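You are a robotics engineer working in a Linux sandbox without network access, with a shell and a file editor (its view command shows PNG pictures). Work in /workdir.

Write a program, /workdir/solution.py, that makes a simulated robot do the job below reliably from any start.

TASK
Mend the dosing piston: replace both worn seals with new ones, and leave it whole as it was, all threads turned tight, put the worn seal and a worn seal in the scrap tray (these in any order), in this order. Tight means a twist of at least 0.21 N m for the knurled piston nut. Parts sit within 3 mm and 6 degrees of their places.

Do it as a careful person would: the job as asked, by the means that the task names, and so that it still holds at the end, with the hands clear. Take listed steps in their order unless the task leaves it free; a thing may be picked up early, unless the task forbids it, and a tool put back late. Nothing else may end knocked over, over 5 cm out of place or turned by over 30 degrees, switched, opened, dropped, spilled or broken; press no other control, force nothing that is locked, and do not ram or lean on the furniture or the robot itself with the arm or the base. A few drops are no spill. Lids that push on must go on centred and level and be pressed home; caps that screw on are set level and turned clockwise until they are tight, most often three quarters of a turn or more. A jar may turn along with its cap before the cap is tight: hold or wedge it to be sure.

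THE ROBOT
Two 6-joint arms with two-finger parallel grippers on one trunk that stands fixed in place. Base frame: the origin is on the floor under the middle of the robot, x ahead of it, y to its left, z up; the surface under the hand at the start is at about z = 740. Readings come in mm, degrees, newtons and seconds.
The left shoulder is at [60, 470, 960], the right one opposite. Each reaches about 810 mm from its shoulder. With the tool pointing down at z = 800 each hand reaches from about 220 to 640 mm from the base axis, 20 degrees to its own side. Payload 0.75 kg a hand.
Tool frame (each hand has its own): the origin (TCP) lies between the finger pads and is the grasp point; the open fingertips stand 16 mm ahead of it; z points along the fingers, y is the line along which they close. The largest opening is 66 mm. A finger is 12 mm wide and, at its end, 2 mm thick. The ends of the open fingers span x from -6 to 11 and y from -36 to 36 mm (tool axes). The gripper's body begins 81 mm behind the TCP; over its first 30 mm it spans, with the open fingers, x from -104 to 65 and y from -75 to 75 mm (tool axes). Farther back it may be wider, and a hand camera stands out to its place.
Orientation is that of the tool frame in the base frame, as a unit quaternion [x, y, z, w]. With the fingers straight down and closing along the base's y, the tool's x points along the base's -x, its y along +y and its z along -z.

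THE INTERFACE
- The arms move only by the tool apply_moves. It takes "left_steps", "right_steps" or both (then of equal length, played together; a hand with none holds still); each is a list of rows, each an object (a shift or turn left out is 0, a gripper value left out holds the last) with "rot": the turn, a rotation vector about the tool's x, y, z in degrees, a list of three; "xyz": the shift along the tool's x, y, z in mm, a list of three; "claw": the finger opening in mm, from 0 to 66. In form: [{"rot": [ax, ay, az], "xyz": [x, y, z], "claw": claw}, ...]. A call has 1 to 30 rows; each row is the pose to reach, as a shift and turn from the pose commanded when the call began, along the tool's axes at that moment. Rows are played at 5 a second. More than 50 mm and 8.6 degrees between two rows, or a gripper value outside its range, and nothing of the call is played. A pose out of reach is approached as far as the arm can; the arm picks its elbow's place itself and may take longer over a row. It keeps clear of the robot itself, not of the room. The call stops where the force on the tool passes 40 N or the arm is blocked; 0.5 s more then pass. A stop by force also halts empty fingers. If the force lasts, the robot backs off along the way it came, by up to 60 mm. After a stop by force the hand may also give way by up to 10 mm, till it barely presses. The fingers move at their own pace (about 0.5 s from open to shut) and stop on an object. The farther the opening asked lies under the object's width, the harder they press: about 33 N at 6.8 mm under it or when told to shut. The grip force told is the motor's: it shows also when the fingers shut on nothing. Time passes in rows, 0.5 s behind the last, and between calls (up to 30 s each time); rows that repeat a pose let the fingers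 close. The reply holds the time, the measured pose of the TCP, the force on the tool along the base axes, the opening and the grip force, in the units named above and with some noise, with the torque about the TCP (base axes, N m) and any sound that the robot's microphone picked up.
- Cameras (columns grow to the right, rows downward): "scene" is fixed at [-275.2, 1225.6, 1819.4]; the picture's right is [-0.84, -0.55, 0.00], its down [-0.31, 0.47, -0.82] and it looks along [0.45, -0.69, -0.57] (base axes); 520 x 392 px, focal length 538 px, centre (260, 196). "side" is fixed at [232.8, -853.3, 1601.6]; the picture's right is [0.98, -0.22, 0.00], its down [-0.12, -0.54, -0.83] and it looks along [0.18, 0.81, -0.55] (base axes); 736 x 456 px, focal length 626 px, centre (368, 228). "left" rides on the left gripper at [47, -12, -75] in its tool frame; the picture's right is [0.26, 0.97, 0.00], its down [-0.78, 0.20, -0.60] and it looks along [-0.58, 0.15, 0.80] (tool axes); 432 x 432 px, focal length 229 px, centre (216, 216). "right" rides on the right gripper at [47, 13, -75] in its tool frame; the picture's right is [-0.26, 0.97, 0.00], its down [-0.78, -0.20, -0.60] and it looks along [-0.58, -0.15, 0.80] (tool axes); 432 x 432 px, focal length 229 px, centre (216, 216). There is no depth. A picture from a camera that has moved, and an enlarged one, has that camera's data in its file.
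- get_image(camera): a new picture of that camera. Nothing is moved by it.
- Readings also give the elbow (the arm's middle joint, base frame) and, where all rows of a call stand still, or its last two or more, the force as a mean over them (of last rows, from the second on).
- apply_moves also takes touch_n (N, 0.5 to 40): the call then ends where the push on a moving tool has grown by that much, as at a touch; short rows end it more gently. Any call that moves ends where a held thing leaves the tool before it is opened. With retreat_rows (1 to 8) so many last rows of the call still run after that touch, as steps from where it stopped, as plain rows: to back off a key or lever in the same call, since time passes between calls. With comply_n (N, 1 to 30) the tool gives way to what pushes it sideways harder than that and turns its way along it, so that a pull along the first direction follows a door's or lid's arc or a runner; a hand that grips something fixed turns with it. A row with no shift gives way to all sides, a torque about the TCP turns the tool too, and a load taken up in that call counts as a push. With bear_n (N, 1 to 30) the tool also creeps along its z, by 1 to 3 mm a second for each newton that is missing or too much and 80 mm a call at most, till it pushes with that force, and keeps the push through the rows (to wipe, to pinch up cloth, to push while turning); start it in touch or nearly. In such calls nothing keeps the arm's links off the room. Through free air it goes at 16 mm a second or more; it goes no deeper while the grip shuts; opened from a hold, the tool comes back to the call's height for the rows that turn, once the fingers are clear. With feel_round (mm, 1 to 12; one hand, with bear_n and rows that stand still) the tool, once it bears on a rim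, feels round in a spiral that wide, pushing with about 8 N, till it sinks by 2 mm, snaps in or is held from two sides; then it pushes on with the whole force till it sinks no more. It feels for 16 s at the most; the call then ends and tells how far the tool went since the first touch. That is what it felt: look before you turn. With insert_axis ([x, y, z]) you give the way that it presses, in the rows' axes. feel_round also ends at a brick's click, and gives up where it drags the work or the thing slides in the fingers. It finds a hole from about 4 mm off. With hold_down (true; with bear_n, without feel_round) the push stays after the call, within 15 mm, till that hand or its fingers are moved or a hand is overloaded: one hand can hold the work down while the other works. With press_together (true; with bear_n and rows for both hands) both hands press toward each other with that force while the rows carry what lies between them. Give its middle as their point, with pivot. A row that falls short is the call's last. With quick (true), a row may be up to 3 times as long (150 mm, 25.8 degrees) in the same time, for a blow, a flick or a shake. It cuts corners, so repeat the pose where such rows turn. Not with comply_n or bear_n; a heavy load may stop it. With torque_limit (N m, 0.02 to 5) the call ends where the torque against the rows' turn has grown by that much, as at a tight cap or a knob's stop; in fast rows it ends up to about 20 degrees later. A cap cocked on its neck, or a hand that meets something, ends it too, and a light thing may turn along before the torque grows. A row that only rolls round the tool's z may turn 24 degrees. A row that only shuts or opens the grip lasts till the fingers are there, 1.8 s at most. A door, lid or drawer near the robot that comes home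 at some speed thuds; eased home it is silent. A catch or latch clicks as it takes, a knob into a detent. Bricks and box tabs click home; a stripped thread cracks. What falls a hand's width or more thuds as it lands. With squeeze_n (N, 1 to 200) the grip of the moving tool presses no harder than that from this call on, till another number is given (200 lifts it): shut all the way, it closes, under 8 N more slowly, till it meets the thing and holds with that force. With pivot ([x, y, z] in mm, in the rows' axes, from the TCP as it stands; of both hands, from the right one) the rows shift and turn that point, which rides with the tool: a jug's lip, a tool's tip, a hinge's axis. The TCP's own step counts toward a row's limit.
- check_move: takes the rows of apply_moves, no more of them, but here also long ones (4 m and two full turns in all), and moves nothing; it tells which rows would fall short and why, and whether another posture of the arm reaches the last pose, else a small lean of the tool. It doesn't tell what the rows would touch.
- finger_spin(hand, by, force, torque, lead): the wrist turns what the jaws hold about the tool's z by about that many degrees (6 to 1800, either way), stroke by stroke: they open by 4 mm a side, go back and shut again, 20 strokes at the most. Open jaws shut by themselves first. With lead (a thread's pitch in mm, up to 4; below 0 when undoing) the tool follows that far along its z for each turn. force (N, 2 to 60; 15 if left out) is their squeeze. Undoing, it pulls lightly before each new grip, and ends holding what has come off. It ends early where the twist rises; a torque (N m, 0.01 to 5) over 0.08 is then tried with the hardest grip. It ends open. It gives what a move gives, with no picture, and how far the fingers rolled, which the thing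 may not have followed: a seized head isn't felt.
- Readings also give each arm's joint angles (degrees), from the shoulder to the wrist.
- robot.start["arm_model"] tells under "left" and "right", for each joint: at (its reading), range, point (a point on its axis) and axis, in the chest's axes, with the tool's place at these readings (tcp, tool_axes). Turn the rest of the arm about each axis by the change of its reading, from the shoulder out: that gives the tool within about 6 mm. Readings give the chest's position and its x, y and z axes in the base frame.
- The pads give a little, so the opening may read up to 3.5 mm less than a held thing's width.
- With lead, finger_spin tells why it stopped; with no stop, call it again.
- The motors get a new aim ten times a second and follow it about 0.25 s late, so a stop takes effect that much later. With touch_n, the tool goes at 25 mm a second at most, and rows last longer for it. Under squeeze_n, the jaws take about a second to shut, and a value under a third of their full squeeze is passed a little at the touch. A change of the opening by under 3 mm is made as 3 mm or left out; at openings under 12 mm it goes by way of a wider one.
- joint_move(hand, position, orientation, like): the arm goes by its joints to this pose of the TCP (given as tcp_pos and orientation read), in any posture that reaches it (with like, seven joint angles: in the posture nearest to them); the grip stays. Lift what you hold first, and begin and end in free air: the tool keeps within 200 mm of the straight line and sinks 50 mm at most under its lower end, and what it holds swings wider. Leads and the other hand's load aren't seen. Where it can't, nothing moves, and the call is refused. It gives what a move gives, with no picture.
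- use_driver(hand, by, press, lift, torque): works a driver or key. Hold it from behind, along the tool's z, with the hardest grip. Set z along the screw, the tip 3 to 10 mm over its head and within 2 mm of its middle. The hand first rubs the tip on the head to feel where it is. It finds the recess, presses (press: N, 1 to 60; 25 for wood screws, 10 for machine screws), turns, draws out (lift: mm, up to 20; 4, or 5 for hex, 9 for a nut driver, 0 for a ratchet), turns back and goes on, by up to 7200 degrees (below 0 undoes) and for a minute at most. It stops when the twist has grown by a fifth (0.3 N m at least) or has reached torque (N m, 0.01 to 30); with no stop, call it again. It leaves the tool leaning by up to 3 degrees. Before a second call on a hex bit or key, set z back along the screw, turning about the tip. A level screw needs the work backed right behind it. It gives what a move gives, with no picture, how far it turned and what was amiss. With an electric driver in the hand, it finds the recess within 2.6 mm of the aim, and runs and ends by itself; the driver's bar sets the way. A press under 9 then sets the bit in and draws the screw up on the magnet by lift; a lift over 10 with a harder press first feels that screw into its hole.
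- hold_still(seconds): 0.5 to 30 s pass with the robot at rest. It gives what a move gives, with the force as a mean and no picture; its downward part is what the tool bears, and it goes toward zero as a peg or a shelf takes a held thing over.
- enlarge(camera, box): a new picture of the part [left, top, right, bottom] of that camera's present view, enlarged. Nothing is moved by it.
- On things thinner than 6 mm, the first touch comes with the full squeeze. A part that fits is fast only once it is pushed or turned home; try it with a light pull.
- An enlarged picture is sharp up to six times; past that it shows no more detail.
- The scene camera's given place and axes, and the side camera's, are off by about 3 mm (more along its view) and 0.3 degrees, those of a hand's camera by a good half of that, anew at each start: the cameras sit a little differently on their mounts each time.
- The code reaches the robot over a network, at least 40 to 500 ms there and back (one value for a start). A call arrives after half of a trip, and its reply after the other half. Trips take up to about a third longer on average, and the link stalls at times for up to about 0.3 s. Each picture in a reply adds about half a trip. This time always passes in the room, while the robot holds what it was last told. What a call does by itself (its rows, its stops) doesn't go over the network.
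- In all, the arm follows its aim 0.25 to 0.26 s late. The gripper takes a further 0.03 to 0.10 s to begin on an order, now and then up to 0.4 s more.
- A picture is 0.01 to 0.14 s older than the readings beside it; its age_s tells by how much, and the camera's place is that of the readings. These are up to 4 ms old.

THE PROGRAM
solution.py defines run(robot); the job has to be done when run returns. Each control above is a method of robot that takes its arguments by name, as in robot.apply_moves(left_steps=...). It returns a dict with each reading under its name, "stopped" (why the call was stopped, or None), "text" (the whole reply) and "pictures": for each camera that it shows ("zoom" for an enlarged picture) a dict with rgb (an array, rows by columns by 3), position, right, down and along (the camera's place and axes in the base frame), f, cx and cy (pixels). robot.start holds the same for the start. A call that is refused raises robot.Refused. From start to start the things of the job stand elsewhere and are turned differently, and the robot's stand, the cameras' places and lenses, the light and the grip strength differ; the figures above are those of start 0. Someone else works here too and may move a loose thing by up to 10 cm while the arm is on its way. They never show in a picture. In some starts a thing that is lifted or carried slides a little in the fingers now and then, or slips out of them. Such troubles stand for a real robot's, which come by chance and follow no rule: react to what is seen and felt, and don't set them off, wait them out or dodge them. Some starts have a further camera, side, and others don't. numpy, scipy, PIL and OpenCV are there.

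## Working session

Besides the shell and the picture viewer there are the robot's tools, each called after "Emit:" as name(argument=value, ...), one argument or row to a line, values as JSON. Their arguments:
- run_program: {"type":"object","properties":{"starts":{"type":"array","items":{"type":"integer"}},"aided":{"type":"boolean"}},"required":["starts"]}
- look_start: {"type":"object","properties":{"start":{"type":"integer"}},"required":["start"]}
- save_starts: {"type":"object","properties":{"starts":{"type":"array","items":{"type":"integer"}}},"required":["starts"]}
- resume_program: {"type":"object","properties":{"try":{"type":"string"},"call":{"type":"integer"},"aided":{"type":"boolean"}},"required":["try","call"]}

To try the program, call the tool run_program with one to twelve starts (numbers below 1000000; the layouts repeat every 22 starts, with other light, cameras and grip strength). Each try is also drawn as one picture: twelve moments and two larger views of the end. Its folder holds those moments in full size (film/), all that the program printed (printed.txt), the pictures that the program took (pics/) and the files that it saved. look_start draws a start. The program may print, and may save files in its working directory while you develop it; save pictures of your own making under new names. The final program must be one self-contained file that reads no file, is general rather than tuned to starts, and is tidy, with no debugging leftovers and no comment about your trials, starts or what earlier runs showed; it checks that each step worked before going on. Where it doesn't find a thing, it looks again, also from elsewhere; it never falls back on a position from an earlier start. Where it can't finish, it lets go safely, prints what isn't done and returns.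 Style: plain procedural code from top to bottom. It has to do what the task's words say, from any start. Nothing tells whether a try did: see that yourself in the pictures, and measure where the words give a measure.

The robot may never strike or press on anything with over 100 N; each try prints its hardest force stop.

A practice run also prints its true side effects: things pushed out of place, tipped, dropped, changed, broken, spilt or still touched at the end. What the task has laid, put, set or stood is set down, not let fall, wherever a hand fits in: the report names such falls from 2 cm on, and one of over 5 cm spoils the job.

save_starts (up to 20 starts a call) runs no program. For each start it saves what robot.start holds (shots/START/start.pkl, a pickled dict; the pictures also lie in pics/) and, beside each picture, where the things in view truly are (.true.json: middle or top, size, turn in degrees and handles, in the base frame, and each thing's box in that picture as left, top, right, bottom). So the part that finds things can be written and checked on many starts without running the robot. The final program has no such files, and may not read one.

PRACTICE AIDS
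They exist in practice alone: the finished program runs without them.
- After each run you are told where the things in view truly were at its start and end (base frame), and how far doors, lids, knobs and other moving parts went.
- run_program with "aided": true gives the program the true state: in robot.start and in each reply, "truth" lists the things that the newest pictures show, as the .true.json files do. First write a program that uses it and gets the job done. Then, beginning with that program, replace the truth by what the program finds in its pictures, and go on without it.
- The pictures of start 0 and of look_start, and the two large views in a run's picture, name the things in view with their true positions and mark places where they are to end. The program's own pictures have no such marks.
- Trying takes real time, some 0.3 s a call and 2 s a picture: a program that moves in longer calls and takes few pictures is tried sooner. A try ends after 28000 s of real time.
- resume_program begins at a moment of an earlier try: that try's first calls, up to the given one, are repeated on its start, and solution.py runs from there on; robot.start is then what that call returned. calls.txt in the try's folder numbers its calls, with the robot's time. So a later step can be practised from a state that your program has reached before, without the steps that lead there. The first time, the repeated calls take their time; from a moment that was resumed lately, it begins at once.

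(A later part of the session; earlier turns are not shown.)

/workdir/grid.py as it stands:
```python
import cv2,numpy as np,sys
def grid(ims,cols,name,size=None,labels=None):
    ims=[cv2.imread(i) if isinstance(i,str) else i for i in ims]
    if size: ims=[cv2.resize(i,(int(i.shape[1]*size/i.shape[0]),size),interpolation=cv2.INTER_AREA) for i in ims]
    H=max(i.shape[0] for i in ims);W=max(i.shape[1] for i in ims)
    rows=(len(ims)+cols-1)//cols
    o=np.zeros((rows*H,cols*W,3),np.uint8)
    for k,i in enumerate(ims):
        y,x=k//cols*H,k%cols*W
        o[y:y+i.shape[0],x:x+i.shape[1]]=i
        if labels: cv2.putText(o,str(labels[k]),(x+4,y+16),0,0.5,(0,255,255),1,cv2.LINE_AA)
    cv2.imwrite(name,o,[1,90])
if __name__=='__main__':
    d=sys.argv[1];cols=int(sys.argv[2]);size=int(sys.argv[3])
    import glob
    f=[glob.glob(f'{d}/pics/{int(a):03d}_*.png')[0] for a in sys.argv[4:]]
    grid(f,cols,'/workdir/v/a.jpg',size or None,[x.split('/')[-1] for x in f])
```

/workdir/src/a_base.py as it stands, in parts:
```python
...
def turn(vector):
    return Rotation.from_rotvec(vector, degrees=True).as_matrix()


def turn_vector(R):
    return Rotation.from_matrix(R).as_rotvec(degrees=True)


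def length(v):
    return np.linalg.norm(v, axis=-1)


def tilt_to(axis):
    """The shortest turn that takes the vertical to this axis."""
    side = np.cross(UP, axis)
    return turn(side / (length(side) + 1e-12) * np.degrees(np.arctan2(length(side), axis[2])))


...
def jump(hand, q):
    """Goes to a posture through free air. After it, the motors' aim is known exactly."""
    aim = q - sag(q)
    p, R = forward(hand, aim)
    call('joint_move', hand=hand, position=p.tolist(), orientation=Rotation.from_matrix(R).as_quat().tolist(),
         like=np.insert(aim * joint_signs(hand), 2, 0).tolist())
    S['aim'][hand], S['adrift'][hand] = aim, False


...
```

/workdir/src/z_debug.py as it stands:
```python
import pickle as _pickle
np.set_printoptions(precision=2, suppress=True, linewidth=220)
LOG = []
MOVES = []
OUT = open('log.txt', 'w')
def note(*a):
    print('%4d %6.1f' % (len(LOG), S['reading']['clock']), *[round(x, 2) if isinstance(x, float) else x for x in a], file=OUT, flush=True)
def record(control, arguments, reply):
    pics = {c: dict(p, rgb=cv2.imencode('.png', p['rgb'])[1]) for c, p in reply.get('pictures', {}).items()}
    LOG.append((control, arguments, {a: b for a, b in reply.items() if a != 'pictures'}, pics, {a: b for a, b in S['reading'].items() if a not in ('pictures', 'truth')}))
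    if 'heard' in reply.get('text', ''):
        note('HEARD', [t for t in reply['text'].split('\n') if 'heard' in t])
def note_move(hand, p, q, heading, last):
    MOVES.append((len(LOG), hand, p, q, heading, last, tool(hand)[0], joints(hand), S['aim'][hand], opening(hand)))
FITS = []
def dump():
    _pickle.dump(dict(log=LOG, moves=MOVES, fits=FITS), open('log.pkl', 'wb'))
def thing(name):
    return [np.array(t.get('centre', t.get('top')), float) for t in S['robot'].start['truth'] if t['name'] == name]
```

Emit:
run_program(
  starts=[5,9,12,16],
  aided=true,
)

```text
start 5: the program ran to its end; ended at 74 s after 43 calls; force stops 0; side effects: none; picture: runs/013_start5/film.png
truly, at the start (base frame, mm): new seal middle [447.0, 30.0, 745.0], turned 54.0 degrees; guide ring middle [392.0, 163.0, 834.0], turned -90.0 degrees; new seal middle [473.0, 163.0, 745.0], turned 102.0 degrees; follower plate middle [392.0, 163.0, 858.0], turned -90.0 degrees; knurled piston nut middle [392.0, 163.0, 872.0], turned -90.0 degrees; worn seal middle [392.0, 163.0, 820.0], turned -90.0 degrees; worn seal middle [392.0, 163.0, 847.0], turned -90.0 degrees; scrap top [419.0, 297.0, 744.0], turned -83.0 degrees; white spares box left side middle [372.0, -115.0, 741.0], turned to -0.0 degrees (shut 90.0, open 0.0); white spares box left front ear middle [280.0, -115.0, 741.0], turned to -0.0 degrees (shut 90.0, open 0.0); white spares box left back ear middle [464.0, -115.0, 741.0], turned to 0.0 degrees (shut 90.0, open 0.0); white spares box middle [372.0, -222.0, 741.0], turned -90.0 degrees; white spares box front wall middle [280.0, -222.0, 741.0], turned to -0.0 degrees (shut 90.0, open 0.0); white spares box wall top middle [251.0, -222.0, 741.0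], turned to -0.0 degrees (shut 90.0, open 0.0); white spares box back wall middle [465.0, -222.0, 741.0], turned to -0.0 degrees (shut 90.0, open 0.0); white spares box left lid wing middle [555.0, -126.0, 741.0], turned to 0.0 degrees (shut 90.0, open 0.0)
truly, at the end (base frame, mm): new seal middle [447.0, 30.0, 745.0], turned 54.0 degrees; guide ring middle [392.0, 163.0, 834.0], turned -90.0 degrees; new seal middle [473.0, 163.0, 745.0], turned 102.0 degrees; follower plate middle [392.0, 163.0, 858.0], turned -90.0 degrees; knurled piston nut middle [392.0, 163.0, 872.0], turned -90.0 degrees; worn seal middle [392.0, 163.0, 820.0], turned -90.0 degrees; worn seal middle [392.0, 163.0, 847.0], turned -90.0 degrees; scrap top [419.0, 297.0, 744.0], turned -83.0 degrees; scrap tray middle [419.0, 297.0, 754.0], turned -83.0 degrees; pressure gauge middle [460.0, 468.0, 778.0], turned -90.0 degrees; bronze silencer middle [404.0, 468.0, 770.0], turned -90.0 degrees; coil plug middle [327.0, 443.0, 754.0], turned -90.0 degrees; piston leaflet middle [647.0, 160.0, 873.0], turned -89.0 degrees; fittings block middle [432.0, 503.0, 749.0], turned -90.0 degrees; knurled coil nut middle [262.0, 443.0, 748.0], turned 90.0 degrees; coil plug middle [327.0, 503.0, 754.0], turned -90.0 degrees
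truly, parts that move: white spares box left side turns from 90 (shut) to 0 (open) degrees: -0 at the start, -0 to -0 on the way, -0 at the end; white spares box left front ear turns from 90 (shut) to 0 (open) degrees: -0 at the start, -0 to -0 on the way, -0 at the end; white spares box left back ear turns from 90 (shut) to 0 (open) degrees: 0 at the start, 0 to 0 on the way, 0 at the end; white spares box front wall turns from 90 (shut) to 0 (open) degrees: -0 at the start, -0 to -0 on the way, -0 at the end; white spares box wall top turns from 90 (shut) to 0 (open) degrees: -0 at the start, -0 to -0 on the way, -0 at the end; white spares box back wall turns from 90 (shut) to 0 (open) degrees: -0 at the start, -0 to -0 on the way, -0 at the end; white spares box left lid wing turns from 90 (shut) to 0 (open) degrees: 0 at the start, 0 to 0 on the way, 0 at the end; white spares box right front ear turns from 90 (shut) to 0 (open) degrees: -0 at the start, -0 to -0 on the way, -0 at the end

start 9: the program ran to its end; ended at 61 s after 44 calls; force stops 0; side effects: none; picture: runs/013_start9/film.png
truly, at the start (base frame, mm): new seal middle [274.0, -51.0, 745.0], turned -144.0 degrees; guide ring middle [392.0, -162.0, 834.0], turned -135.0 degrees; new seal middle [432.0, -264.0, 745.0], turned -130.0 degrees; follower plate middle [392.0, -162.0, 858.0], turned -135.0 degrees; knurled piston nut middle [392.0, -162.0, 872.0], turned -135.0 degrees; worn seal middle [392.0, -162.0, 820.0], turned -135.0 degrees; worn seal middle [392.0, -162.0, 847.0], turned -135.0 degrees; scrap top [424.0, -46.0, 744.0], turned -125.0 degrees; scrap tray middle [424.0, -46.0, 754.0], turned -125.0 degrees; knurled coil nut middle [498.0, 128.0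, 748.0], turned 45.0 degrees; coil plug middle [544.0, 82.0, 754.0], turned -135.0 degrees; white spares box left side middle [182.0, -345.0, 741.0], turned to -0.0 degrees (shut 90.0, open 0.0); knurled coil nut middle [541.0, 170.0, 748.0], turned 45.0 degrees; bronze silencer middle [616.0, 45.0, 770.0], turned -135.0 degrees; white spares box left back ear middle [246.0, -410.0, 741.0], turned to 0.0 degrees (shut 90.0, open 0.0); coil plug middle [587.0, 124.0, 754.0], turned -135.0 degrees
truly, at the end (base frame, mm): new seal middle [274.0, -51.0, 745.0], turned -144.0 degrees; guide ring middle [392.0, -162.0, 834.0], turned -135.0 degrees; new seal middle [432.0, -264.0, 745.0], turned -130.0 degrees; follower plate middle [392.0, -162.0, 858.0], turned -135.0 degrees; knurled piston nut middle [392.0, -162.0, 872.0], turned -135.0 degrees; worn seal middle [392.0, -162.0, 820.0], turned -135.0 degrees; worn seal middle [392.0, -162.0, 847.0], turned -135.0 degrees; scrap top [424.0, -46.0, 744.0], turned -125.0 degrees; scrap tray middle [424.0, -46.0, 754.0], turned -125.0 degrees; coil plug middle [544.0, 82.0, 754.0], turned -135.0 degrees; knurled coil nut middle [498.0, 128.0, 748.0], turned 45.0 degrees; bronze silencer middle [616.0, 45.0, 770.0], turned -135.0 degrees; pressure gauge middle [656.0, 5.0, 778.0], turned -135.0 degrees; coil plug middle [587.0, 124.0, 754.0], turned -135.0 degrees; knurled coil nut middle [541.0, 170.0, 748.0], turned 45.0 degrees; fittings block middle [661.0, 50.0, 749.0], turned -135.0 degrees
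truly, parts that move: white spares box left side turns from 90 (shut) to 0 (open) degrees: -0 at the start, -0 to -0 on the way, -0 at the end; white spares box left back ear turns from 90 (shut) to 0 (open) degrees: 0 at the start, 0 to 0 on the way, 0 at the end; white spares box left lid wing turns from 90 (shut) to 0 (open) degrees: 0 at the start, 0 to 0 on the way, 0 at the end; white spares box back wall turns from 90 (shut) to 0 (open) degrees: -0 at the start, -0 to -0 on the way, -0 at the end; white spares box lid turns from 90 (shut) to 0 (open) degrees: -0 at the start, -0 to -0 on the way, -0 at the end

start 12: the program ran to its end; ended at 65 s after 46 calls; force stops 0; side effects: none; picture: runs/013_start12/film.png
truly, at the start (base frame, mm): new seal middle [506.0, 133.0, 745.0], turned 94.0 degrees; guide ring middle [392.0, 113.0, 834.0], turned -90.0 degrees; new seal middle [222.0, 6.0, 745.0], turned -47.0 degrees; follower plate middle [392.0, 113.0, 858.0], turned -90.0 degrees; knurled piston nut middle [392.0, 113.0, 872.0], turned -90.0 degrees; worn seal middle [392.0, 113.0, 820.0], turned -90.0 degrees; worn seal middle [392.0, 113.0, 847.0], turned -90.0 degrees; scrap top [399.0, 245.0, 744.0], turned -93.0 degrees; white spares box left front ear middle [280.0, -165.0, 741.0], turned to -0.0 degrees (shut 90.0, open 0.0); white spares box left side middle [372.0, -165.0, 741.0], turned to -0.0 degrees (shut 90.0, open 0.0); pressure gauge middle [460.0, 417.0, 778.0], turned -90.0 degrees; bronze silencer middle [404.0, 417.0, 770.0], turned -90.0 degrees; coil plug middle [327.0, 393.0, 754.0], turned -90.0 degrees; scrap tray middle [399.0, 245.0, 754.0], turned -93.0 degrees; bronze silencer middle [404.0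, 487.0, 770.0], turned -90.0 degrees; white spares box left back ear middle [464.0, -166.0, 741.0], turned to 0.0 degrees (shut 90.0, open 0.0)
truly, at the end (base frame, mm): new seal middle [506.0, 133.0, 745.0], turned 94.0 degrees; guide ring middle [392.0, 113.0, 834.0], turned -90.0 degrees; new seal middle [222.0, 6.0, 745.0], turned -47.0 degrees; follower plate middle [392.0, 113.0, 858.0], turned -90.0 degrees; knurled piston nut middle [392.0, 113.0, 872.0], turned -90.0 degrees; worn seal middle [392.0, 113.0, 820.0], turned -90.0 degrees; worn seal middle [392.0, 113.0, 847.0], turned -90.0 degrees; scrap top [399.0, 245.0, 744.0], turned -93.0 degrees; scrap tray middle [399.0, 245.0, 754.0], turned -93.0 degrees; pressure gauge middle [460.0, 417.0, 778.0], turned -90.0 degrees; bronze silencer middle [404.0, 417.0, 770.0], turned -90.0 degrees; coil plug middle [327.0, 393.0, 754.0], turned -90.0 degrees; knurled coil nut middle [262.0, 393.0, 748.0], turned 90.0 degrees; fittings block middle [432.0, 452.0, 749.0], turned -90.0 degrees; coil plug middle [327.0, 452.0, 754.0], turned -90.0 degrees; bronze silencer middle [404.0, 487.0, 770.0], turned -90.0 degrees
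truly, parts that move: white spares box left front ear turns from 90 (shut) to 0 (open) degrees: -0 at the start, -0 to -0 on the way, -0 at the end; white spares box left side turns from 90 (shut) to 0 (open) degrees: -0 at the start, -0 to -0 on the way, -0 at the end; white spares box left back ear turns from 90 (shut) to 0 (open) degrees: 0 at the start, 0 to 0 on the way, 0 at the end; white spares box right front ear turns from 90 (shut) to 0 (open) degrees: -0 at the start, -0 to -0 on the way, -0 at the end; white spares box right side turns from 90 (shut) to 0 (open) degrees: -0 at the start, -0 to -0 on the way, -0 at the end; white spares box left lid wing turns from 90 (shut) to 0 (open) degrees: 0 at the start, 0 to 0 on the way, 0 at the end

start 16: the program ran to its end; ended at 53 s after 43 calls; force stops 0; side effects: none; picture: runs/013_start16/film.png
truly, at the start (base frame, mm): new seal middle [297.0, -35.0, 745.0], turned 140.0 degrees; guide ring middle [442.0, 13.0, 834.0], turned -90.0 degrees; new seal middle [483.0, -130.0, 745.0], turned 101.0 degrees; follower plate middle [442.0, 13.0, 858.0], turned -90.0 degrees; knurled piston nut middle [442.0, 13.0, 872.0], turned -90.0 degrees; worn seal middle [442.0, 13.0, 820.0], turned -90.0 degrees; worn seal middle [442.0, 13.0, 847.0], turned -90.0 degrees; scrap top [445.0, 146.0, 744.0], turned -78.0 degrees; scrap tray middle [445.0, 146.0, 754.0], turned -78.0 degrees; white spares box left front ear middle [330.0, -265.0, 741.0], turned to -0.0 degrees (shut 90.0, open 0.0); white spares box left side middle [422.0, -265.0, 741.0], turned to -0.0 degrees (shut 90.0, open 0.0); coil plug middle [377.0, 293.0, 754.0], turned -90.0 degrees; knurled coil nut middle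 [312.0, 293.0, 748.0], turned 90.0 degrees; bronze silencer middle [454.0, 317.0, 770.0], turned -90.0 degrees; pressure gauge middle [510.0, 317.0, 778.0], turned -90.0 degrees; white spares box left back ear middle [514.0, -266.0, 741.0], turned to 0.0 degrees (shut 90.0, open 0.0)
truly, at the end (base frame, mm): new seal middle [297.0, -35.0, 745.0], turned 140.0 degrees; guide ring middle [442.0, 13.0, 834.0], turned -90.0 degrees; new seal middle [483.0, -130.0, 745.0], turned 101.0 degrees; follower plate middle [442.0, 13.0, 858.0], turned -90.0 degrees; knurled piston nut middle [442.0, 13.0, 872.0], turned -90.0 degrees; worn seal middle [442.0, 13.0, 820.0], turned -90.0 degrees; worn seal middle [442.0, 13.0, 847.0], turned -90.0 degrees; scrap top [445.0, 146.0, 744.0], turned -78.0 degrees; scrap tray middle [445.0, 146.0, 754.0], turned -78.0 degrees; pressure gauge middle [510.0, 317.0, 778.0], turned -90.0 degrees; bronze silencer middle [454.0, 317.0, 770.0], turned -90.0 degrees; coil plug middle [377.0, 293.0, 754.0], turned -90.0 degrees; knurled coil nut middle [312.0, 293.0, 748.0], turned 90.0 degrees; piston leaflet middle [659.0, -4.0, 873.0], turned -92.0 degrees; fittings block middle [482.0, 352.0, 749.0], turned -90.0 degrees; coil plug middle [377.0, 353.0, 754.0], turned -90.0 degrees
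truly, parts that move: white spares box left front ear turns from 90 (shut) to 0 (open) degrees: -0 at the start, -0 to -0 on the way, -0 at the end; white spares box left side turns from 90 (shut) to 0 (open) degrees: -0 at the start, -0 to -0 on the way, -0 at the end; white spares box left back ear turns from 90 (shut) to 0 (open) degrees: 0 at the start, 0 to 0 on the way, 0 at the end; white spares box right front ear turns from 90 (shut) to 0 (open) degrees: -0 at the start, -0 to -0 on the way, -0 at the end; white spares box inner wall turns from 90 (shut) to 0 (open) degrees: -0 at the start, -0 to -0 on the way, -0 at the end; white spares box wall top turns from 90 (shut) to 0 (open) degrees: -0 at the start, -0 to -0 on the way, -0 at the end; white spares box front wall turns from 90 (shut) to 0 (open) degrees: -0 at the start, -0 to -0 on the way, -0 at the end
```

```bash
cd /workdir; cat > dbg.py <<'E'
import pickle,cv2,numpy as np,glob
from grid import grid
from scipy.spatial.transform import Rotation
np.set_printoptions(precision=2,suppress=True,linewidth=220)
def load(run):
    return pickle.load(open(glob.glob(f'/workdir/runs/{run}')[0]+'/log.pkl','rb'))
def pics(D):
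    out=[]
    for i,l in enumerate(D['log']):
        for c,p in l[3].items():
            out.append(dict(p,rgb=cv2.imdecode(p['rgb'],1),n=i+1,reading=l[4],cam=l[1]['camera'],truth=l[2].get('truth')))
    return out
def bgr(p): return np.ascontiguousarray(p['rgb'][:,:,::-1])
E
python3 - <<'E'
from dbg import *
P=pics(load('013_start12'))
print([p['n'] for p in P])
grid([bgr(P[i]) for i in (0,1,2,4,6,7,9,10,11,13,14,15,16,17)],5,'v/a.jpg')
E
grep -h settled runs/013_*/log.txt; grep -h -e stop -e HEARD runs/013_*/log.txt
```

```text
[4, 5, 7, 8, 10, 11, 13, 15, 17, 19, 21, 24, 25, 27, 29, 32, 40, 46]
  22   38.3    settled 1 [0.3 0.3 0.6]
  38   53.5    settled 5 [ 0.9 -0.7  1.9]
  43   59.2    settled 3 [-0.5  0.  -0.5]
  27   37.1    settled 5 [ 0.2 -0.5  1.1]
  38   45.3    settled 1 [0.  0.4 0.9]
  40   47.5    settled 0 [-0.4  0.  -1. ]
  27   49.4    settled 5 [ 0.5 -0.4  2.2]
  37   60.9    settled 0 [-0.2 -0.1 -0.2]
  40   66.3    settled 1 [0.1 0.6 0.1]
  24   38.9    settled 3 [-0.4 -0.2  0. ]
  36   50.0    settled 2 [ 0.  -0.1 -0.2]
  41   55.7    settled 3 [0.1 0.3 0.5]
```

View /workdir/v/a.jpg

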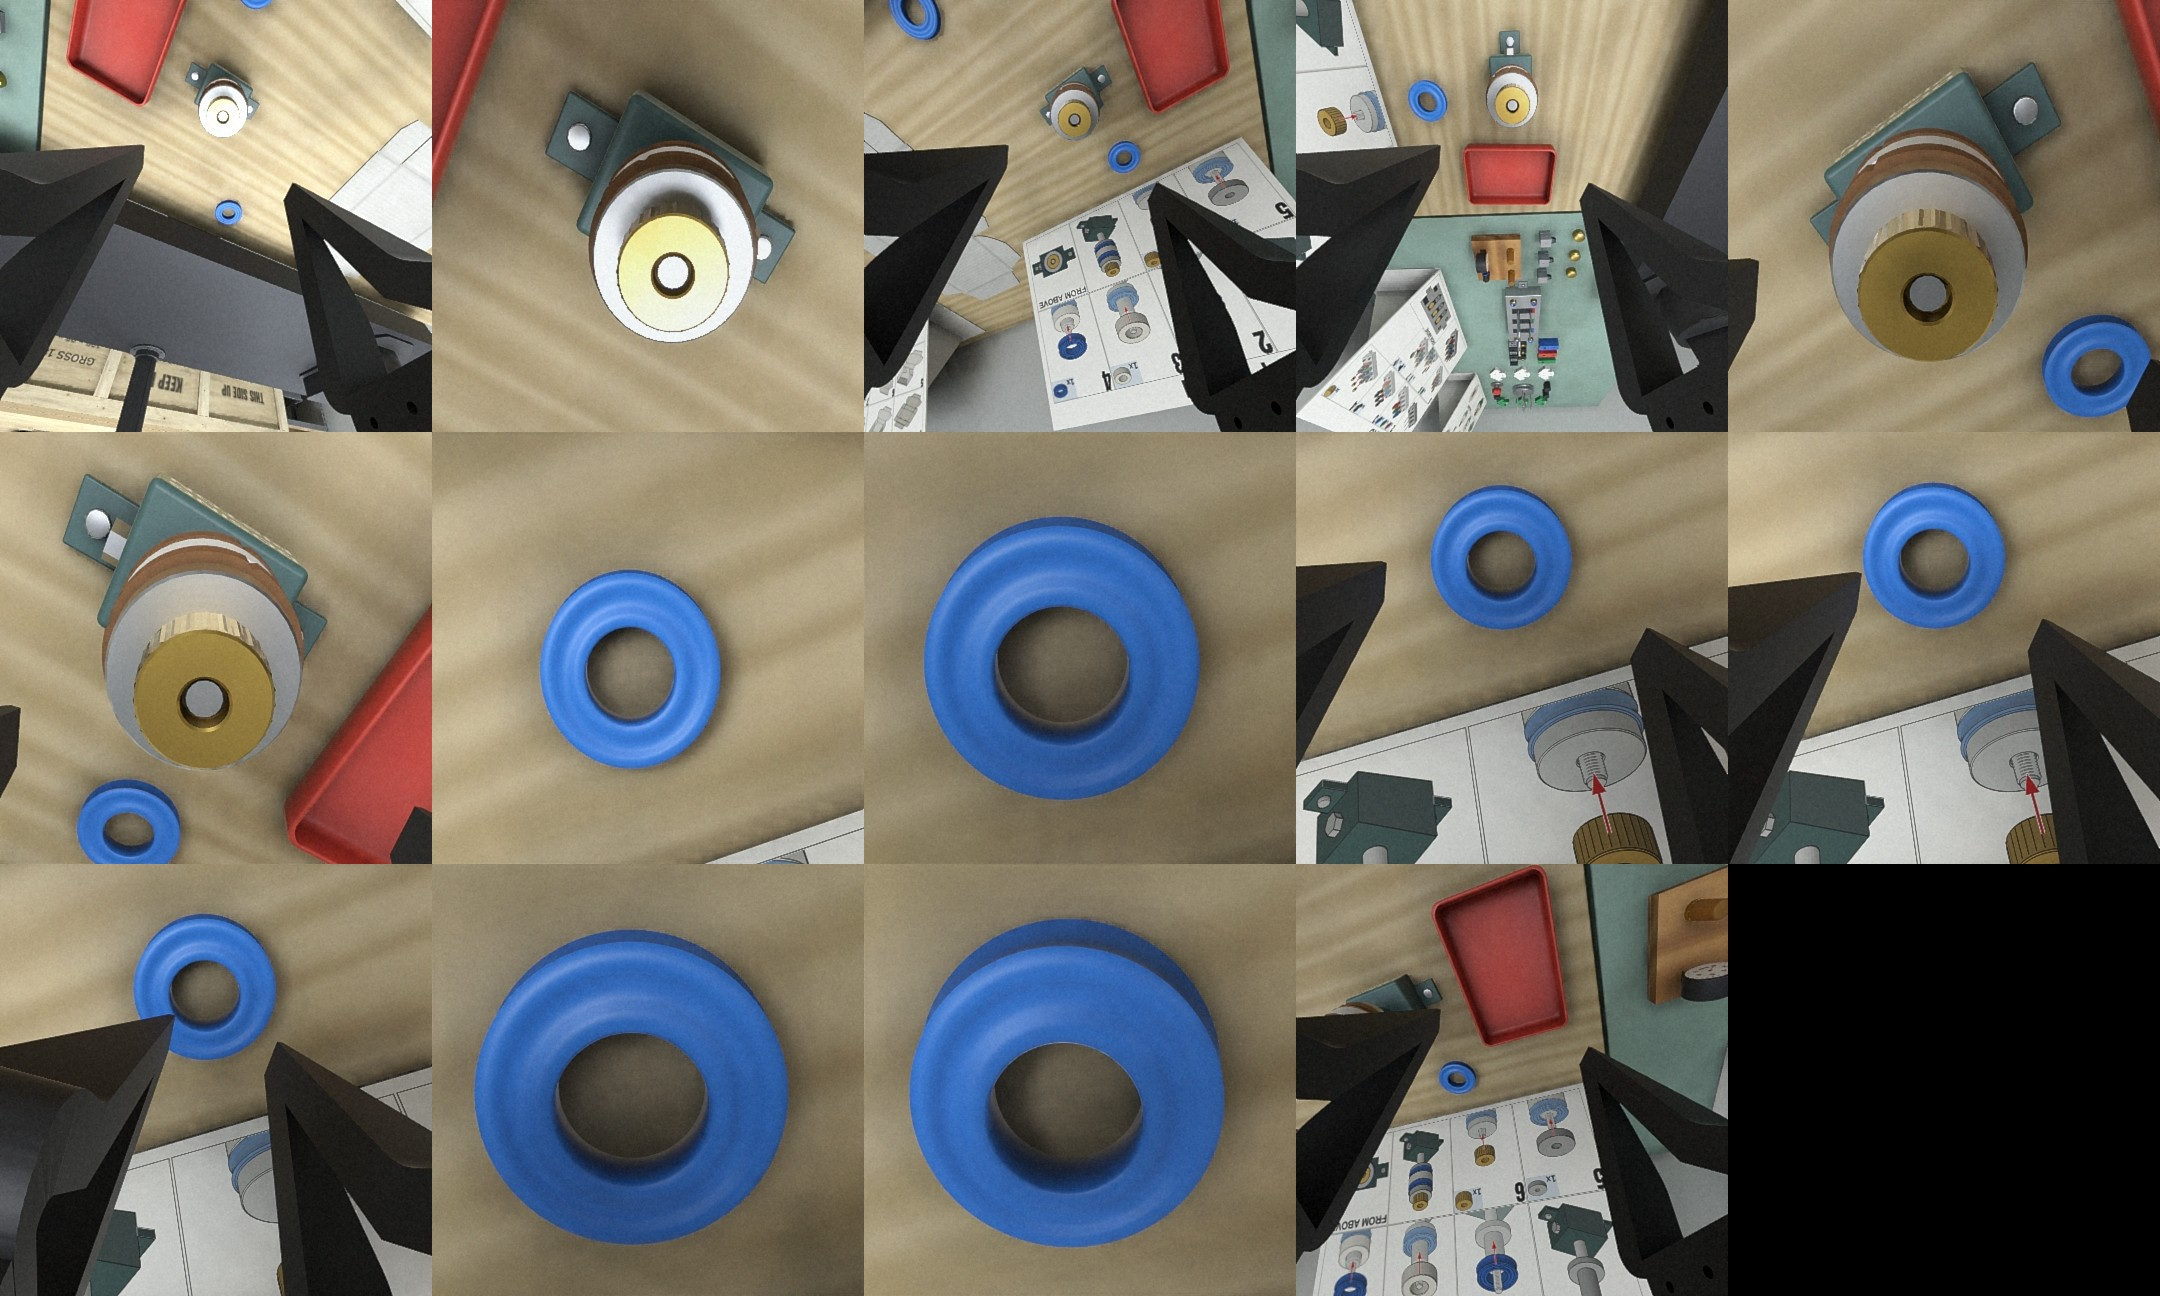

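```bash
cd /workdir; cat > src/b_fit.py <<'E'


# ---------------------------------------------------------------- fitting outlines to pictures

def project(picture, points):
    d = np.asarray(points, float) - picture['position']
    depth = np.maximum(d @ picture['along'], 1.)
    return np.stack([picture['cx'] - .5 + picture['f'] * (d @ picture['right']) / depth,
                     picture['cy'] - .5 + picture['f'] * (d @ picture['down']) / depth], -1)


def inside(picture, pixels, border=3):
    return (pixels > border).all(-1) & (pixels < np.array(picture['rgb'].shape[1::-1]) - border - 1).all(-1)


def sample(image, pixels):
    pixels = pixels.astype(np.float32)
    return cv2.remap(image, pixels[..., 0], pixels[..., 1], cv2.INTER_LINEAR, borderMode=cv2.BORDER_REPLICATE)


def log_image(picture, blur=.8):
    return cv2.GaussianBlur(np.log(picture['rgb'].astype(np.float32) + 25), (0, 0), blur)


def colour_dot(a, b):
    """Product of two colour differences, in which hue counts for more than brightness."""
    grey = a.mean(-1) * b.mean(-1)
    return grey + 3 * ((a * b).sum(-1) - 3 * grey)


def edge_field(image, blur):
    """For each pixel, the doubled direction of the edge there, with a length near 1 on clear edges."""
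    gx, gy = cv2.Sobel(image, -1, 1, 0) * blur / 8, cv2.Sobel(image, -1, 0, 1) * blur / 8
    xx, xy, yy = colour_dot(gx, gx), colour_dot(gx, gy), colour_dot(gy, gy)
    return np.dstack([xx - yy, 2 * xy]) / (xx + yy + .03 ** 2)[..., None]


def circle(radius, z):
    """Edge points, each with its direction."""
    a = np.linspace(0, 2 * np.pi, int(max(36, 3.5 * radius)), endpoint=False)
    return np.c_[radius * np.cos(a), radius * np.sin(a), np.full(len(a), z), -np.sin(a), np.cos(a), 0 * a]


def line(start, end, step=2.5):
    way = np.subtract(end, start)
    count = int(length(way) / step) + 1
    return np.c_[start + np.outer(np.arange(count) + .5, way) / count, np.tile(way / length(way), (count, 1))]


def hidden(points, eye, shape):
    """Which points the shape's own rings and boxes hide from the eye."""
    sight = eye - points
    sight = np.where(np.abs(sight) < 1e-9, 1e-9, sight)
    covered = np.zeros(len(points), bool)
    for outer, inner, low, high in shape.get('rings', ()):
        first, last = np.sort(np.clip((np.array([[low], [high]]) - points[:, 2]) / sight[:, 2], 0, 1), 0)
        nearest = np.clip(-(points[:, :2] * sight[:, :2]).sum(1) / (sight[:, :2] ** 2).sum(1), first, last)
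        radii = length(points[:, :2] + np.array([first, last, nearest])[..., None] * sight[:, :2])
        covered |= (last > first + 1e-4) & (radii[2] < outer - .05) & (radii[:2].max(0) > inner + .05)
    for low, high in shape.get('boxes', ()):
        a, b = (np.add(low, .05) - points) / sight, (np.subtract(high, .05) - points) / sight
        covered |= np.maximum(np.minimum(a, b).max(1), 0) < np.minimum(np.maximum(a, b).min(1), 1)
    return covered


def in_sight(picture, points):
    """Which points lie within the picture and are not behind the hand or what it holds."""
    pixels = project(picture, points)
    seen = inside(picture, pixels)
    if 'mask' in picture:
        column, row = pixels[seen].round().astype(int).T
        seen[seen] = picture['mask'][row, column] == 0
    return seen


def visible_edges(picture, shape, place, R):
    """The edge points that the picture can show, with their pixels and the normals of the edges there."""
    edges = shape['edges']
    edges = edges[~hidden(edges[:, :3], (picture['position'] - place) @ R, shape) & in_sight(picture, edges[:, :3] @ R.T + place)]
    pixels = project(picture, edges[:, :3] @ R.T + place)
    along = project(picture, (edges[:, :3] + .1 * edges[:, 3:]) @ R.T + place) - pixels
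    return edges[:, :3], pixels, np.c_[along[:, 1], -along[:, 0]] / (length(along)[:, None] + 1e-9)


def nearest_edges(image, pixels, normals, reach):
    """Looks across each edge point for the picture's own edge. Gives its offset and how clear it is."""
    steps = np.arange(-reach - 1, reach + 1.01, .5)
    across = pixels[:, None] + steps[:, None] * normals[:, None]
    profile = sum(sample(image, across + k * normals[:, None, ::-1] * [-1, 1]) for k in range(-2, 3)) / 5
    change = profile[:, 2:] - profile[:, :-2]
    slope, steps = np.sqrt(np.maximum(colour_dot(change, change), 0)), steps[1:-1]
    peaks = np.zeros_like(slope)
    peaks[:, 1:-1] = slope[:, 1:-1] * (slope[:, 1:-1] >= slope[:, 2:]) * (slope[:, 1:-1] > slope[:, :-2])
    best = np.argmax(peaks / (peaks + .12) * np.exp(-.5 * (steps / (.6 * reach)) ** 2), 1).clip(1, len(steps) - 2)
    rows = np.arange(len(best))
    before, top, after = (slope[rows, best + k] for k in (-1, 0, 1))
    offset = steps[best] + .25 * np.clip((before - after) / np.minimum(before - 2 * top + after, -1e-6), -1, 1)
    return offset, peaks[rows, best] ** 2 / (peaks[rows, best] ** 2 + .035 ** 2)


def rough_poses(picture, shape, place, R, spread):
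    """Tries many poses round a guess, ever more finely, and gives the few whose outline fits best."""
    points, _, normals = visible_edges(picture, shape, place, R)
    if len(points) < 12:
        return []
    every = len(points) // 150 + 1
    points, (nx, ny) = points[::every], normals[::every].T
    scale = picture['f'] / ((place - picture['position']) @ picture['along'])
    dice, changes = np.random.default_rng(0), np.zeros((1, 6))
    for share, blur, keep in ((1, max(.8, max(spread[:3]) / 12), 60), (.3, .6, 30), (.12, .35, 15), (.05, .2, 4)):
        blur = max(1., blur * scale)
        changes = np.vstack([changes, dice.choice(changes, 3000) + dice.uniform(-share, share, (3000, 6)) * spread])
        tried = points @ (turn(changes[:, 3:]) @ R).transpose(0, 2, 1) + place + changes[:, None, :3]
        field = sample(edge_field(log_image(picture, blur), blur), project(picture, tried))
        changes = changes[np.argsort(-(field[..., 0] * (nx ** 2 - ny ** 2) + field[..., 1] * 2 * nx * ny).mean(1))[:keep]]
    return [(place + change[:3], turn(change[3:]) @ R) for change in changes]


def fit(picture, shape, guess, guess_R, spread):
    """The pose of a shape in a picture, and the share of its edges found there.

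    spread tells how far the pose may be from the guess: three shifts and three turns."""
    spread, image, best = np.array(spread, float), log_image(picture), (guess, guess_R, 0.)
    stiffness = 1 / (spread / 2 + 1e-3) ** 2
    for place, R in rough_poses(picture, shape, guess, guess_R, spread):
        for reach in (4, 3, 2.5, 2.5):
            points, pixels, normals = visible_edges(picture, shape, place, R)
            if len(points) < 12:
                break
            offset, clear = nearest_edges(image, pixels, normals, reach)
            found = pixels + offset[:, None] * normals
            for _ in range(4):
                arms = points @ R.T
                pixels = project(picture, arms + place)
                miss = ((found - pixels) * normals).sum(1)
                rates = np.stack([((project(picture, arms + place + .01 * unit) - pixels) * normals).sum(1) * 100 for unit in np.eye(3)], 1)
                rates = np.c_[rates, np.radians(np.cross(arms, rates))]
                weighted = rates.T * clear / (1 + (miss / (.22 * reach)) ** 2) / 4
                change = np.linalg.solve(weighted @ rates + np.diag(stiffness),
                                         weighted @ miss + np.r_[guess - place, turn_vector(guess_R @ R.T)] * stiffness)
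                place, R = place + change[:3], turn(change[3:]) @ R
        else:
            best = max(best, (place, R, float(np.mean(clear * np.exp(-.5 * miss ** 2)))), key=lambda result: result[2])
    note_fit(picture, shape, guess, guess_R, spread, best)  #D
    return best
E
cat >> src/z_debug.py <<'E'
def note_fit(picture, shape, guess, guess_R, spread, best):
    FITS.append(dict(n=picture.get('n'), cam={k: v for k, v in picture.items() if k not in ('rgb', 'mask')}, mask=cv2.imencode('.png', picture['mask'])[1] if 'mask' in picture else None, shape={k: (v.astype(np.float32) if k == 'edges' else v) for k, v in shape.items()}, guess=(guess, guess_R, spread), best=best))
E
cat >> dbg.py <<'E'
def use(g,*names):
    g.update(note=lambda *a:None,note_fit=lambda *a:None)
    for n in names: exec(open(f'/workdir/src/{n}.py').read(),g)
def draw(g,pic,shape,c,R,k=2,im=None):
    if im is None: im=cv2.resize(bgr(pic),None,fx=k,fy=k,interpolation=cv2.INTER_CUBIC)
    for u in g['visible_edges'](pic,shape,c,R)[1]: cv2.circle(im,tuple((((u+.5)*k-.5)*16).astype(int)),14,(0,255,0),-1,cv2.LINE_AA,4)
    return im
def intool(pic,h):
    r=pic['reading']; p=np.array(r[h+'_tcp_pos']);R=Rotation.from_quat(r[h+'_orientation']).as_matrix()
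    return dict(pic,position=(pic['position']-p)@R,**{k:np.array(pic[k])@R for k in('right','down','along')})
def ray(c,uv): return c['along']+(uv[0]+.5-c['cx'])/c['f']*c['right']+(uv[1]+.5-c['cy'])/c['f']*c['down']
E
cat > an10.py <<'E'
from dbg import *
use(globals(),'a_base','b_fit')
for run,h in (('013_start12','left'),('013_start9','right')):
    P=pics(load(run)); c=intool(P[10],h); print(c['position'],np.array([c[k] for k in('right','down','along')]).round(4).tolist(),P[11]['f'],P[11]['cx'])
c=intool(pics(load('013_start12'))[10],'left')
for uv in ((89,130),(89,165),(352,196),(336,228)):
    d=ray(c,uv); print(c['position']+d*(16-c['position'][2])/d[2])
for uv,y in (((30,292),-33),((372,432),33),((432,345),33)):
    d=ray(c,uv); print(c['position']+d*(y-c['position'][1])/d[1])
ims=[]
for run,h in (('013_start12','left'),('013_start9','right')):
    P=pics(load(run))
    for i in (10,13): ims.append(cv2.resize((255*(bgr(P[i])/255.)**.5).astype(np.uint8),None,fx=1.5,fy=1.5,interpolation=cv2.INTER_CUBIC))
FULL=dict(edges=np.vstack([circle(14.9,64.2),circle(5.2,64.2),circle(15,49),circle(22.2,49),circle(25,37),circle(25,28),circle(25,10),circle(25,1),circle(23,-7.5)]),
 rings=[(14.9,5.2,49,64.2),(23,0,38,48.2),(25,0,36.5,37.5),(24.5,0,11,27),(25,0,27.5,28.5),(25,0,9.5,10.5),(25,0,.5,1.5),(23,0,-7.5,37)])
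P=pics(load('013_start12')); top=[]
for i in (1,6,7,8):
    pic=P[i]; c,R,q=fit(pic,FULL,np.array([392,113,815.]),np.eye(3),[15,15,15,6,6,0]); print(c,turn_vector(R),q); R=tilt_to(R[:,2])
    for z in (-39,):
        xs,ys=np.meshgrid(np.arange(-54,54,1/6),np.arange(-54,54,1/6))
        im=sample(bgr(pic),project(pic,np.dstack([xs,ys,0*xs+z])@R.T+c))
        for k in range(-50,51,10): cv2.line(im,((k+54)*6,0),((k+54)*6,648),(0,255,0) if k else (0,0,255),1); cv2.line(im,(0,(k+54)*6),(648,(k+54)*6),(0,255,0) if k else (0,0,255),1)
        ims.append(im)
grid(ims,4,'v/a.jpg',500)
E
python3 an10.py
```

```text
[ 46.22 -12.45 -75.5 ] [[0.257, 0.9665, -0.0006], [-0.7762, 0.206, -0.596], [-0.5758, 0.1536, 0.803]] 402.4 216.0
[ 46.57  12.72 -75.99] [[-0.2553, 0.9669, 0.0008], [-0.7763, -0.2045, -0.5963], [-0.5763, -0.1529, 0.8027]] 402.4 217.8
[ 23.18 -20.89  16.  ]
[ 19.56 -20.3   16.  ]
[23.91  9.25 16.  ]
[19.98  8.74 16.  ]
[-25.39 -33.    75.69]
[-19.56  33.    40.92]
[ 1.92 33.   33.18]
[392.85 103.27 816.82] [-1.54 -0.16  0.  ] 0.7034463902535177
[392.99 106.59 815.94] [-1.75 -0.74 -0.  ] 0.726182997442754
[392.76 107.16 815.99] [-1.4  -0.89  0.  ] 0.7048252902888431
[392.67 105.79 815.57] [-1.77 -0.44 -0.  ] 0.7107838767617285
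```

View /workdir/v/a.jpg

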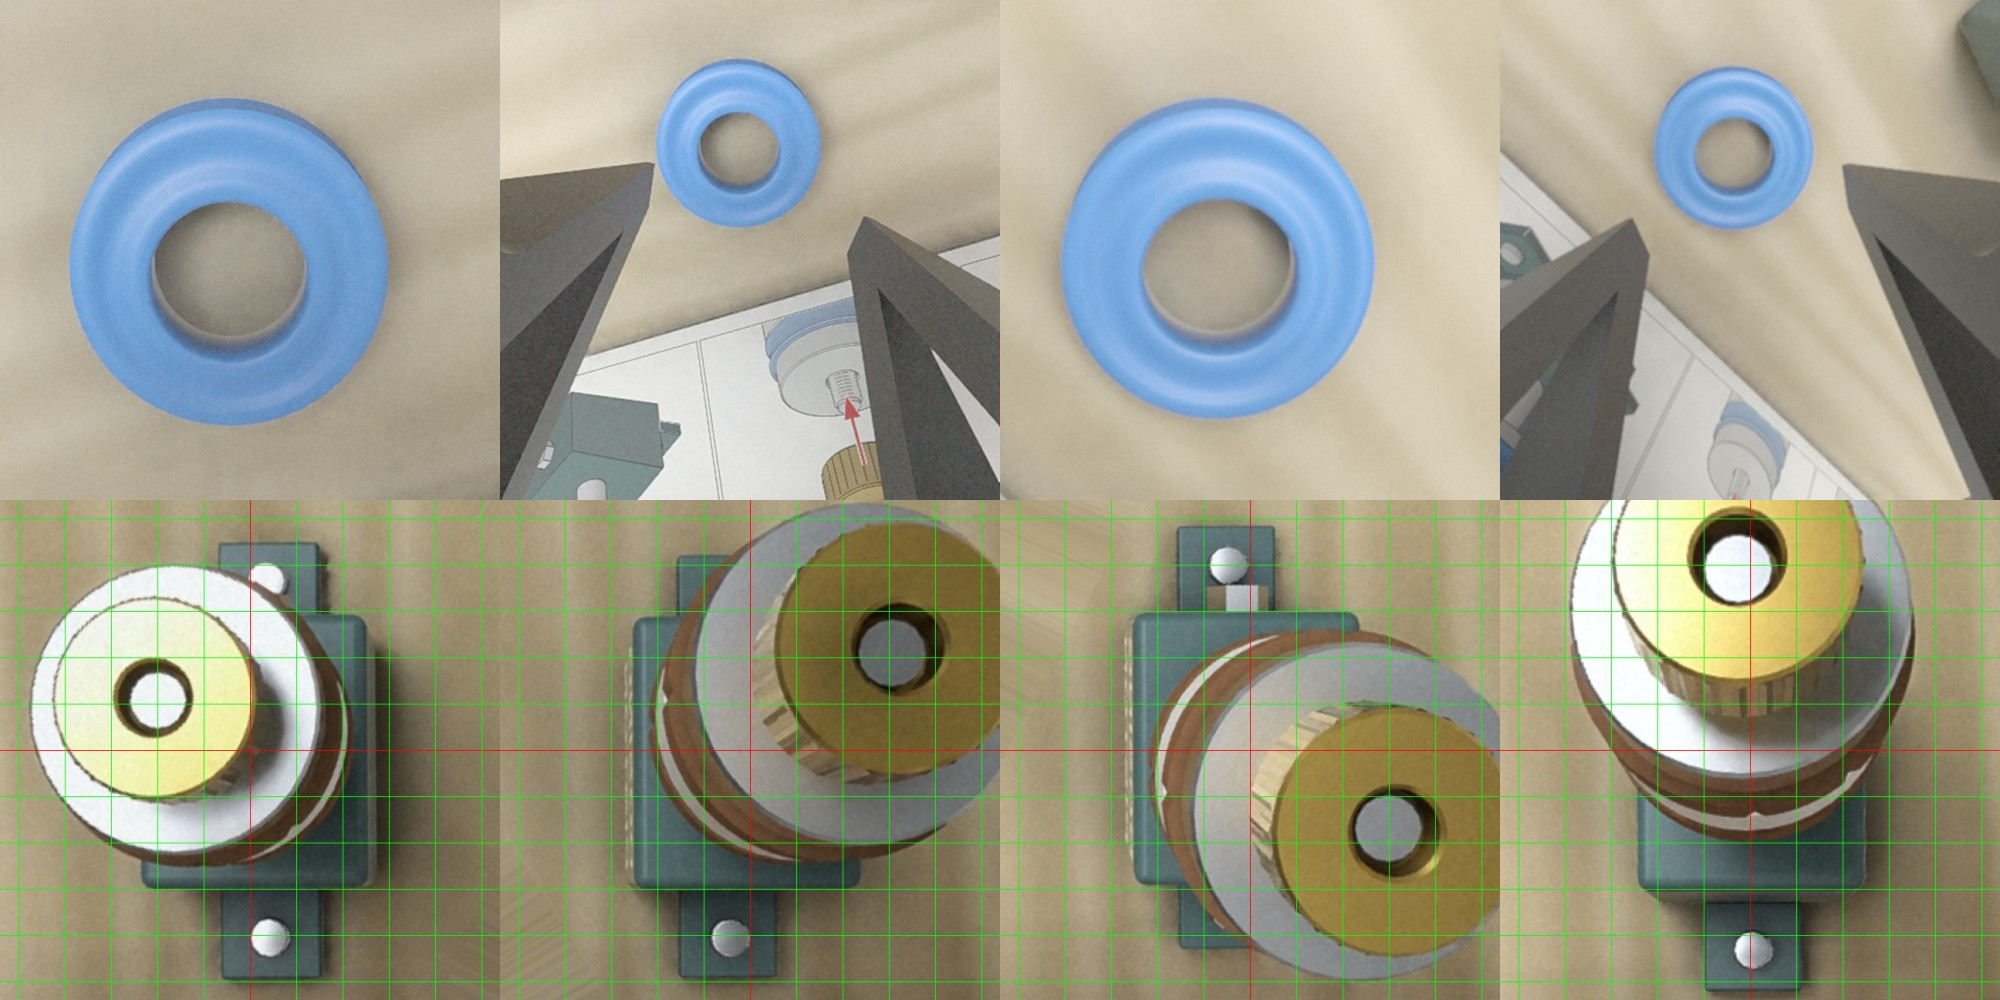

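```bash
cd /workdir; cat > tune.py <<'E'
from dbg import *
use(globals(),'a_base','b_fit')
def circle(radius,z):
    a=np.linspace(0,2*np.pi,int(max(36,3.5*5*round(radius/5+.13))),endpoint=False)
    return np.c_[radius*np.cos(a),radius*np.sin(a),np.full(len(a),z),-np.sin(a),np.cos(a),0*a]
def line(start,end,n=14):
    way=np.subtract(end,start)
    return np.c_[start+np.outer(np.arange(n)+.5,way)/n,np.tile(way/length(way),(n,1))]
def tune(par,obs,rounds=3,psd=1.):
    """obs: list of [pic, builder(par), place, R, spread]"""
    keys=list(par); par=dict(par); p0=dict(par)
    for it in range(rounds):
        H=np.eye(len(keys))/psd**2; g=np.array([p0[k]-par[k] for k in keys])/psd**2; qs=[]
        for o in obs:
            pic,b,c,R,sp=o[:5]; sh=b(par); c,R,q=fit(pic,sh,c,R,np.array(sp)*(1 if it==0 else .4)); o[2],o[3]=c,R; qs.append(q)
            X,uv,n=visible_edges(pic,sh,c,R); idx=[np.flatnonzero((sh['edges'][:,:3]==x).all(1))[0] for x in X]
            off,w=nearest_edges(log_image(pic),uv,n,3); w=w/(1+(off/1.)**2)/4
            f=lambda X,c=c,R=R:((project(pic,X@R.T+c)-uv)*n).sum(1)
            Jp=np.stack([f(b({**par,k:par[k]+.01})['edges'][idx,:3])*100 for k in keys],1)
            Jc=np.stack([f(X,c+.01*u)*100 for u in np.eye(3)]+[f(X,c,turn(.01*u)@R)*100 for u in np.eye(3)],1)
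            C=np.linalg.inv(Jc.T@(Jc*w[:,None])+np.diag(1/(np.array(sp)/2+1e-3)**2)); B=Jp.T@(Jc*w[:,None])
            H+=Jp.T@(Jp*w[:,None])-B@C@B.T; g+=Jp.T@(w*off)-B@C@(Jc.T@(w*off))
        d=np.linalg.solve(H,g); par={k:par[k]+x for k,x in zip(keys,d)}
        print('q',np.array(qs))
    print(' '.join('%s=%.2f(%.2f)'%(k,par[k],s) for k,s in zip(keys,np.sqrt(np.diag(np.linalg.inv(H))))))
    return par
E
cat > an11.py <<'E'
from tune import *
obs=[]
def fingers(w):
    def b(p):
        E=[]
        for s in(-1,1):
            ia,ib=[p['xa'],s*(w/2+p['y0']),16],[p['xb'],s*(w/2+p['y0']),16]
            oa=[p['xa'],s*(w/2+p['y0']+p['t0']),16]
            E+=[line(ia,ib,6),line(ib,[p['xd'],s*(w/2+p['y1']),-15]),line(oa,[p['xc'],s*(w/2+p['t1']),-15])]
            if s==b.far: E+=[line(ia,[p['xc'],s*(w/2+p['y1']),-15])]
        return dict(edges=np.vstack(E))
    return b
c=intool(pics(load('013_start12'))[11],'left')
for uv in ((89,130),(89,165),(352,196),(336,228)):
    d=ray(c,uv); print(c['position']+d*(16-c['position'][2])/d[2])
for run,h in (('013_start12','left'),('013_start9','right'),('013_start5','left'),('013_start16','left')):
    P=pics(load(run))
    for i in (11,13,14):
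        b=fingers(P[i]['reading'][h+'_gripper_width']); b.far=1 if h=='left' else -1
        obs.append([intool(P[i],h),b,np.zeros(3),np.eye(3),[4,4,4,.4,.4,.4]])
par=dict(xa=9,xb=-3,y0=0,t0=1.5,xd=-15,y1=0,xc=17,t1=12)
par=tune(par,obs,5,2)
for o in obs: print(o[2],turn_vector(o[3]))
grid([draw(globals(),o[0],o[1](par),o[2],o[3],1.5) for o in obs[:6]],3,'v/a.jpg',540)
E
python3 an11.py
```

```text
[  7.44 -32.27  16.  ]
[ -1.35 -31.63  16.  ]
[ 7.23 34.38 16.  ]
[-2.84 34.58 16.  ]
q [0.49 0.51 0.57 0.44 0.49 0.52 0.43 0.5  0.49 0.35 0.37 0.4 ]
q [0.57 0.6  0.57 0.49 0.55 0.53 0.5  0.56 0.53 0.4  0.42 0.42]
q [0.6  0.62 0.59 0.51 0.57 0.54 0.53 0.59 0.54 0.41 0.44 0.43]
q [0.59 0.63 0.61 0.53 0.59 0.56 0.54 0.6  0.56 0.43 0.45 0.44]
q [0.59 0.63 0.63 0.53 0.59 0.57 0.54 0.6  0.57 0.43 0.46 0.45]
xa=10.03(0.54) xb=-2.24(0.80) y0=0.02(0.13) t0=1.10(0.33) xd=-17.65(1.08) y1=1.45(0.32) xc=16.73(0.54) t1=13.65(0.52)
[-2.67  0.91  0.43] [-0.06  0.06  0.08]
[-2.58  0.57  0.77] [-0.03  0.07  0.05]
[-2.32  0.48  0.02] [-0.01 -0.01  0.04]
[-1.83 -1.29 -0.35] [ 0.07  0.03 -0.1 ]
[-1.69 -1.15 -0.73] [ 0.09  0.04 -0.11]
[-1.63 -1.05 -1.47] [ 0.06 -0.   -0.07]
[-1.26 -0.41 -1.37] [-0.06  0.06  0.08]
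[-1.09 -0.48 -1.29] [-0.05  0.07  0.07]
[-1.06 -0.71 -1.28] [-0.02  0.01  0.06]
[-0.24 -0.99 -0.59] [-0.03  0.03  0.06]
[-0.1  -0.92 -0.83] [-0.    0.04  0.03]
[ 0.12 -0.52 -1.8 ] [-0.    0.    0.03]
```

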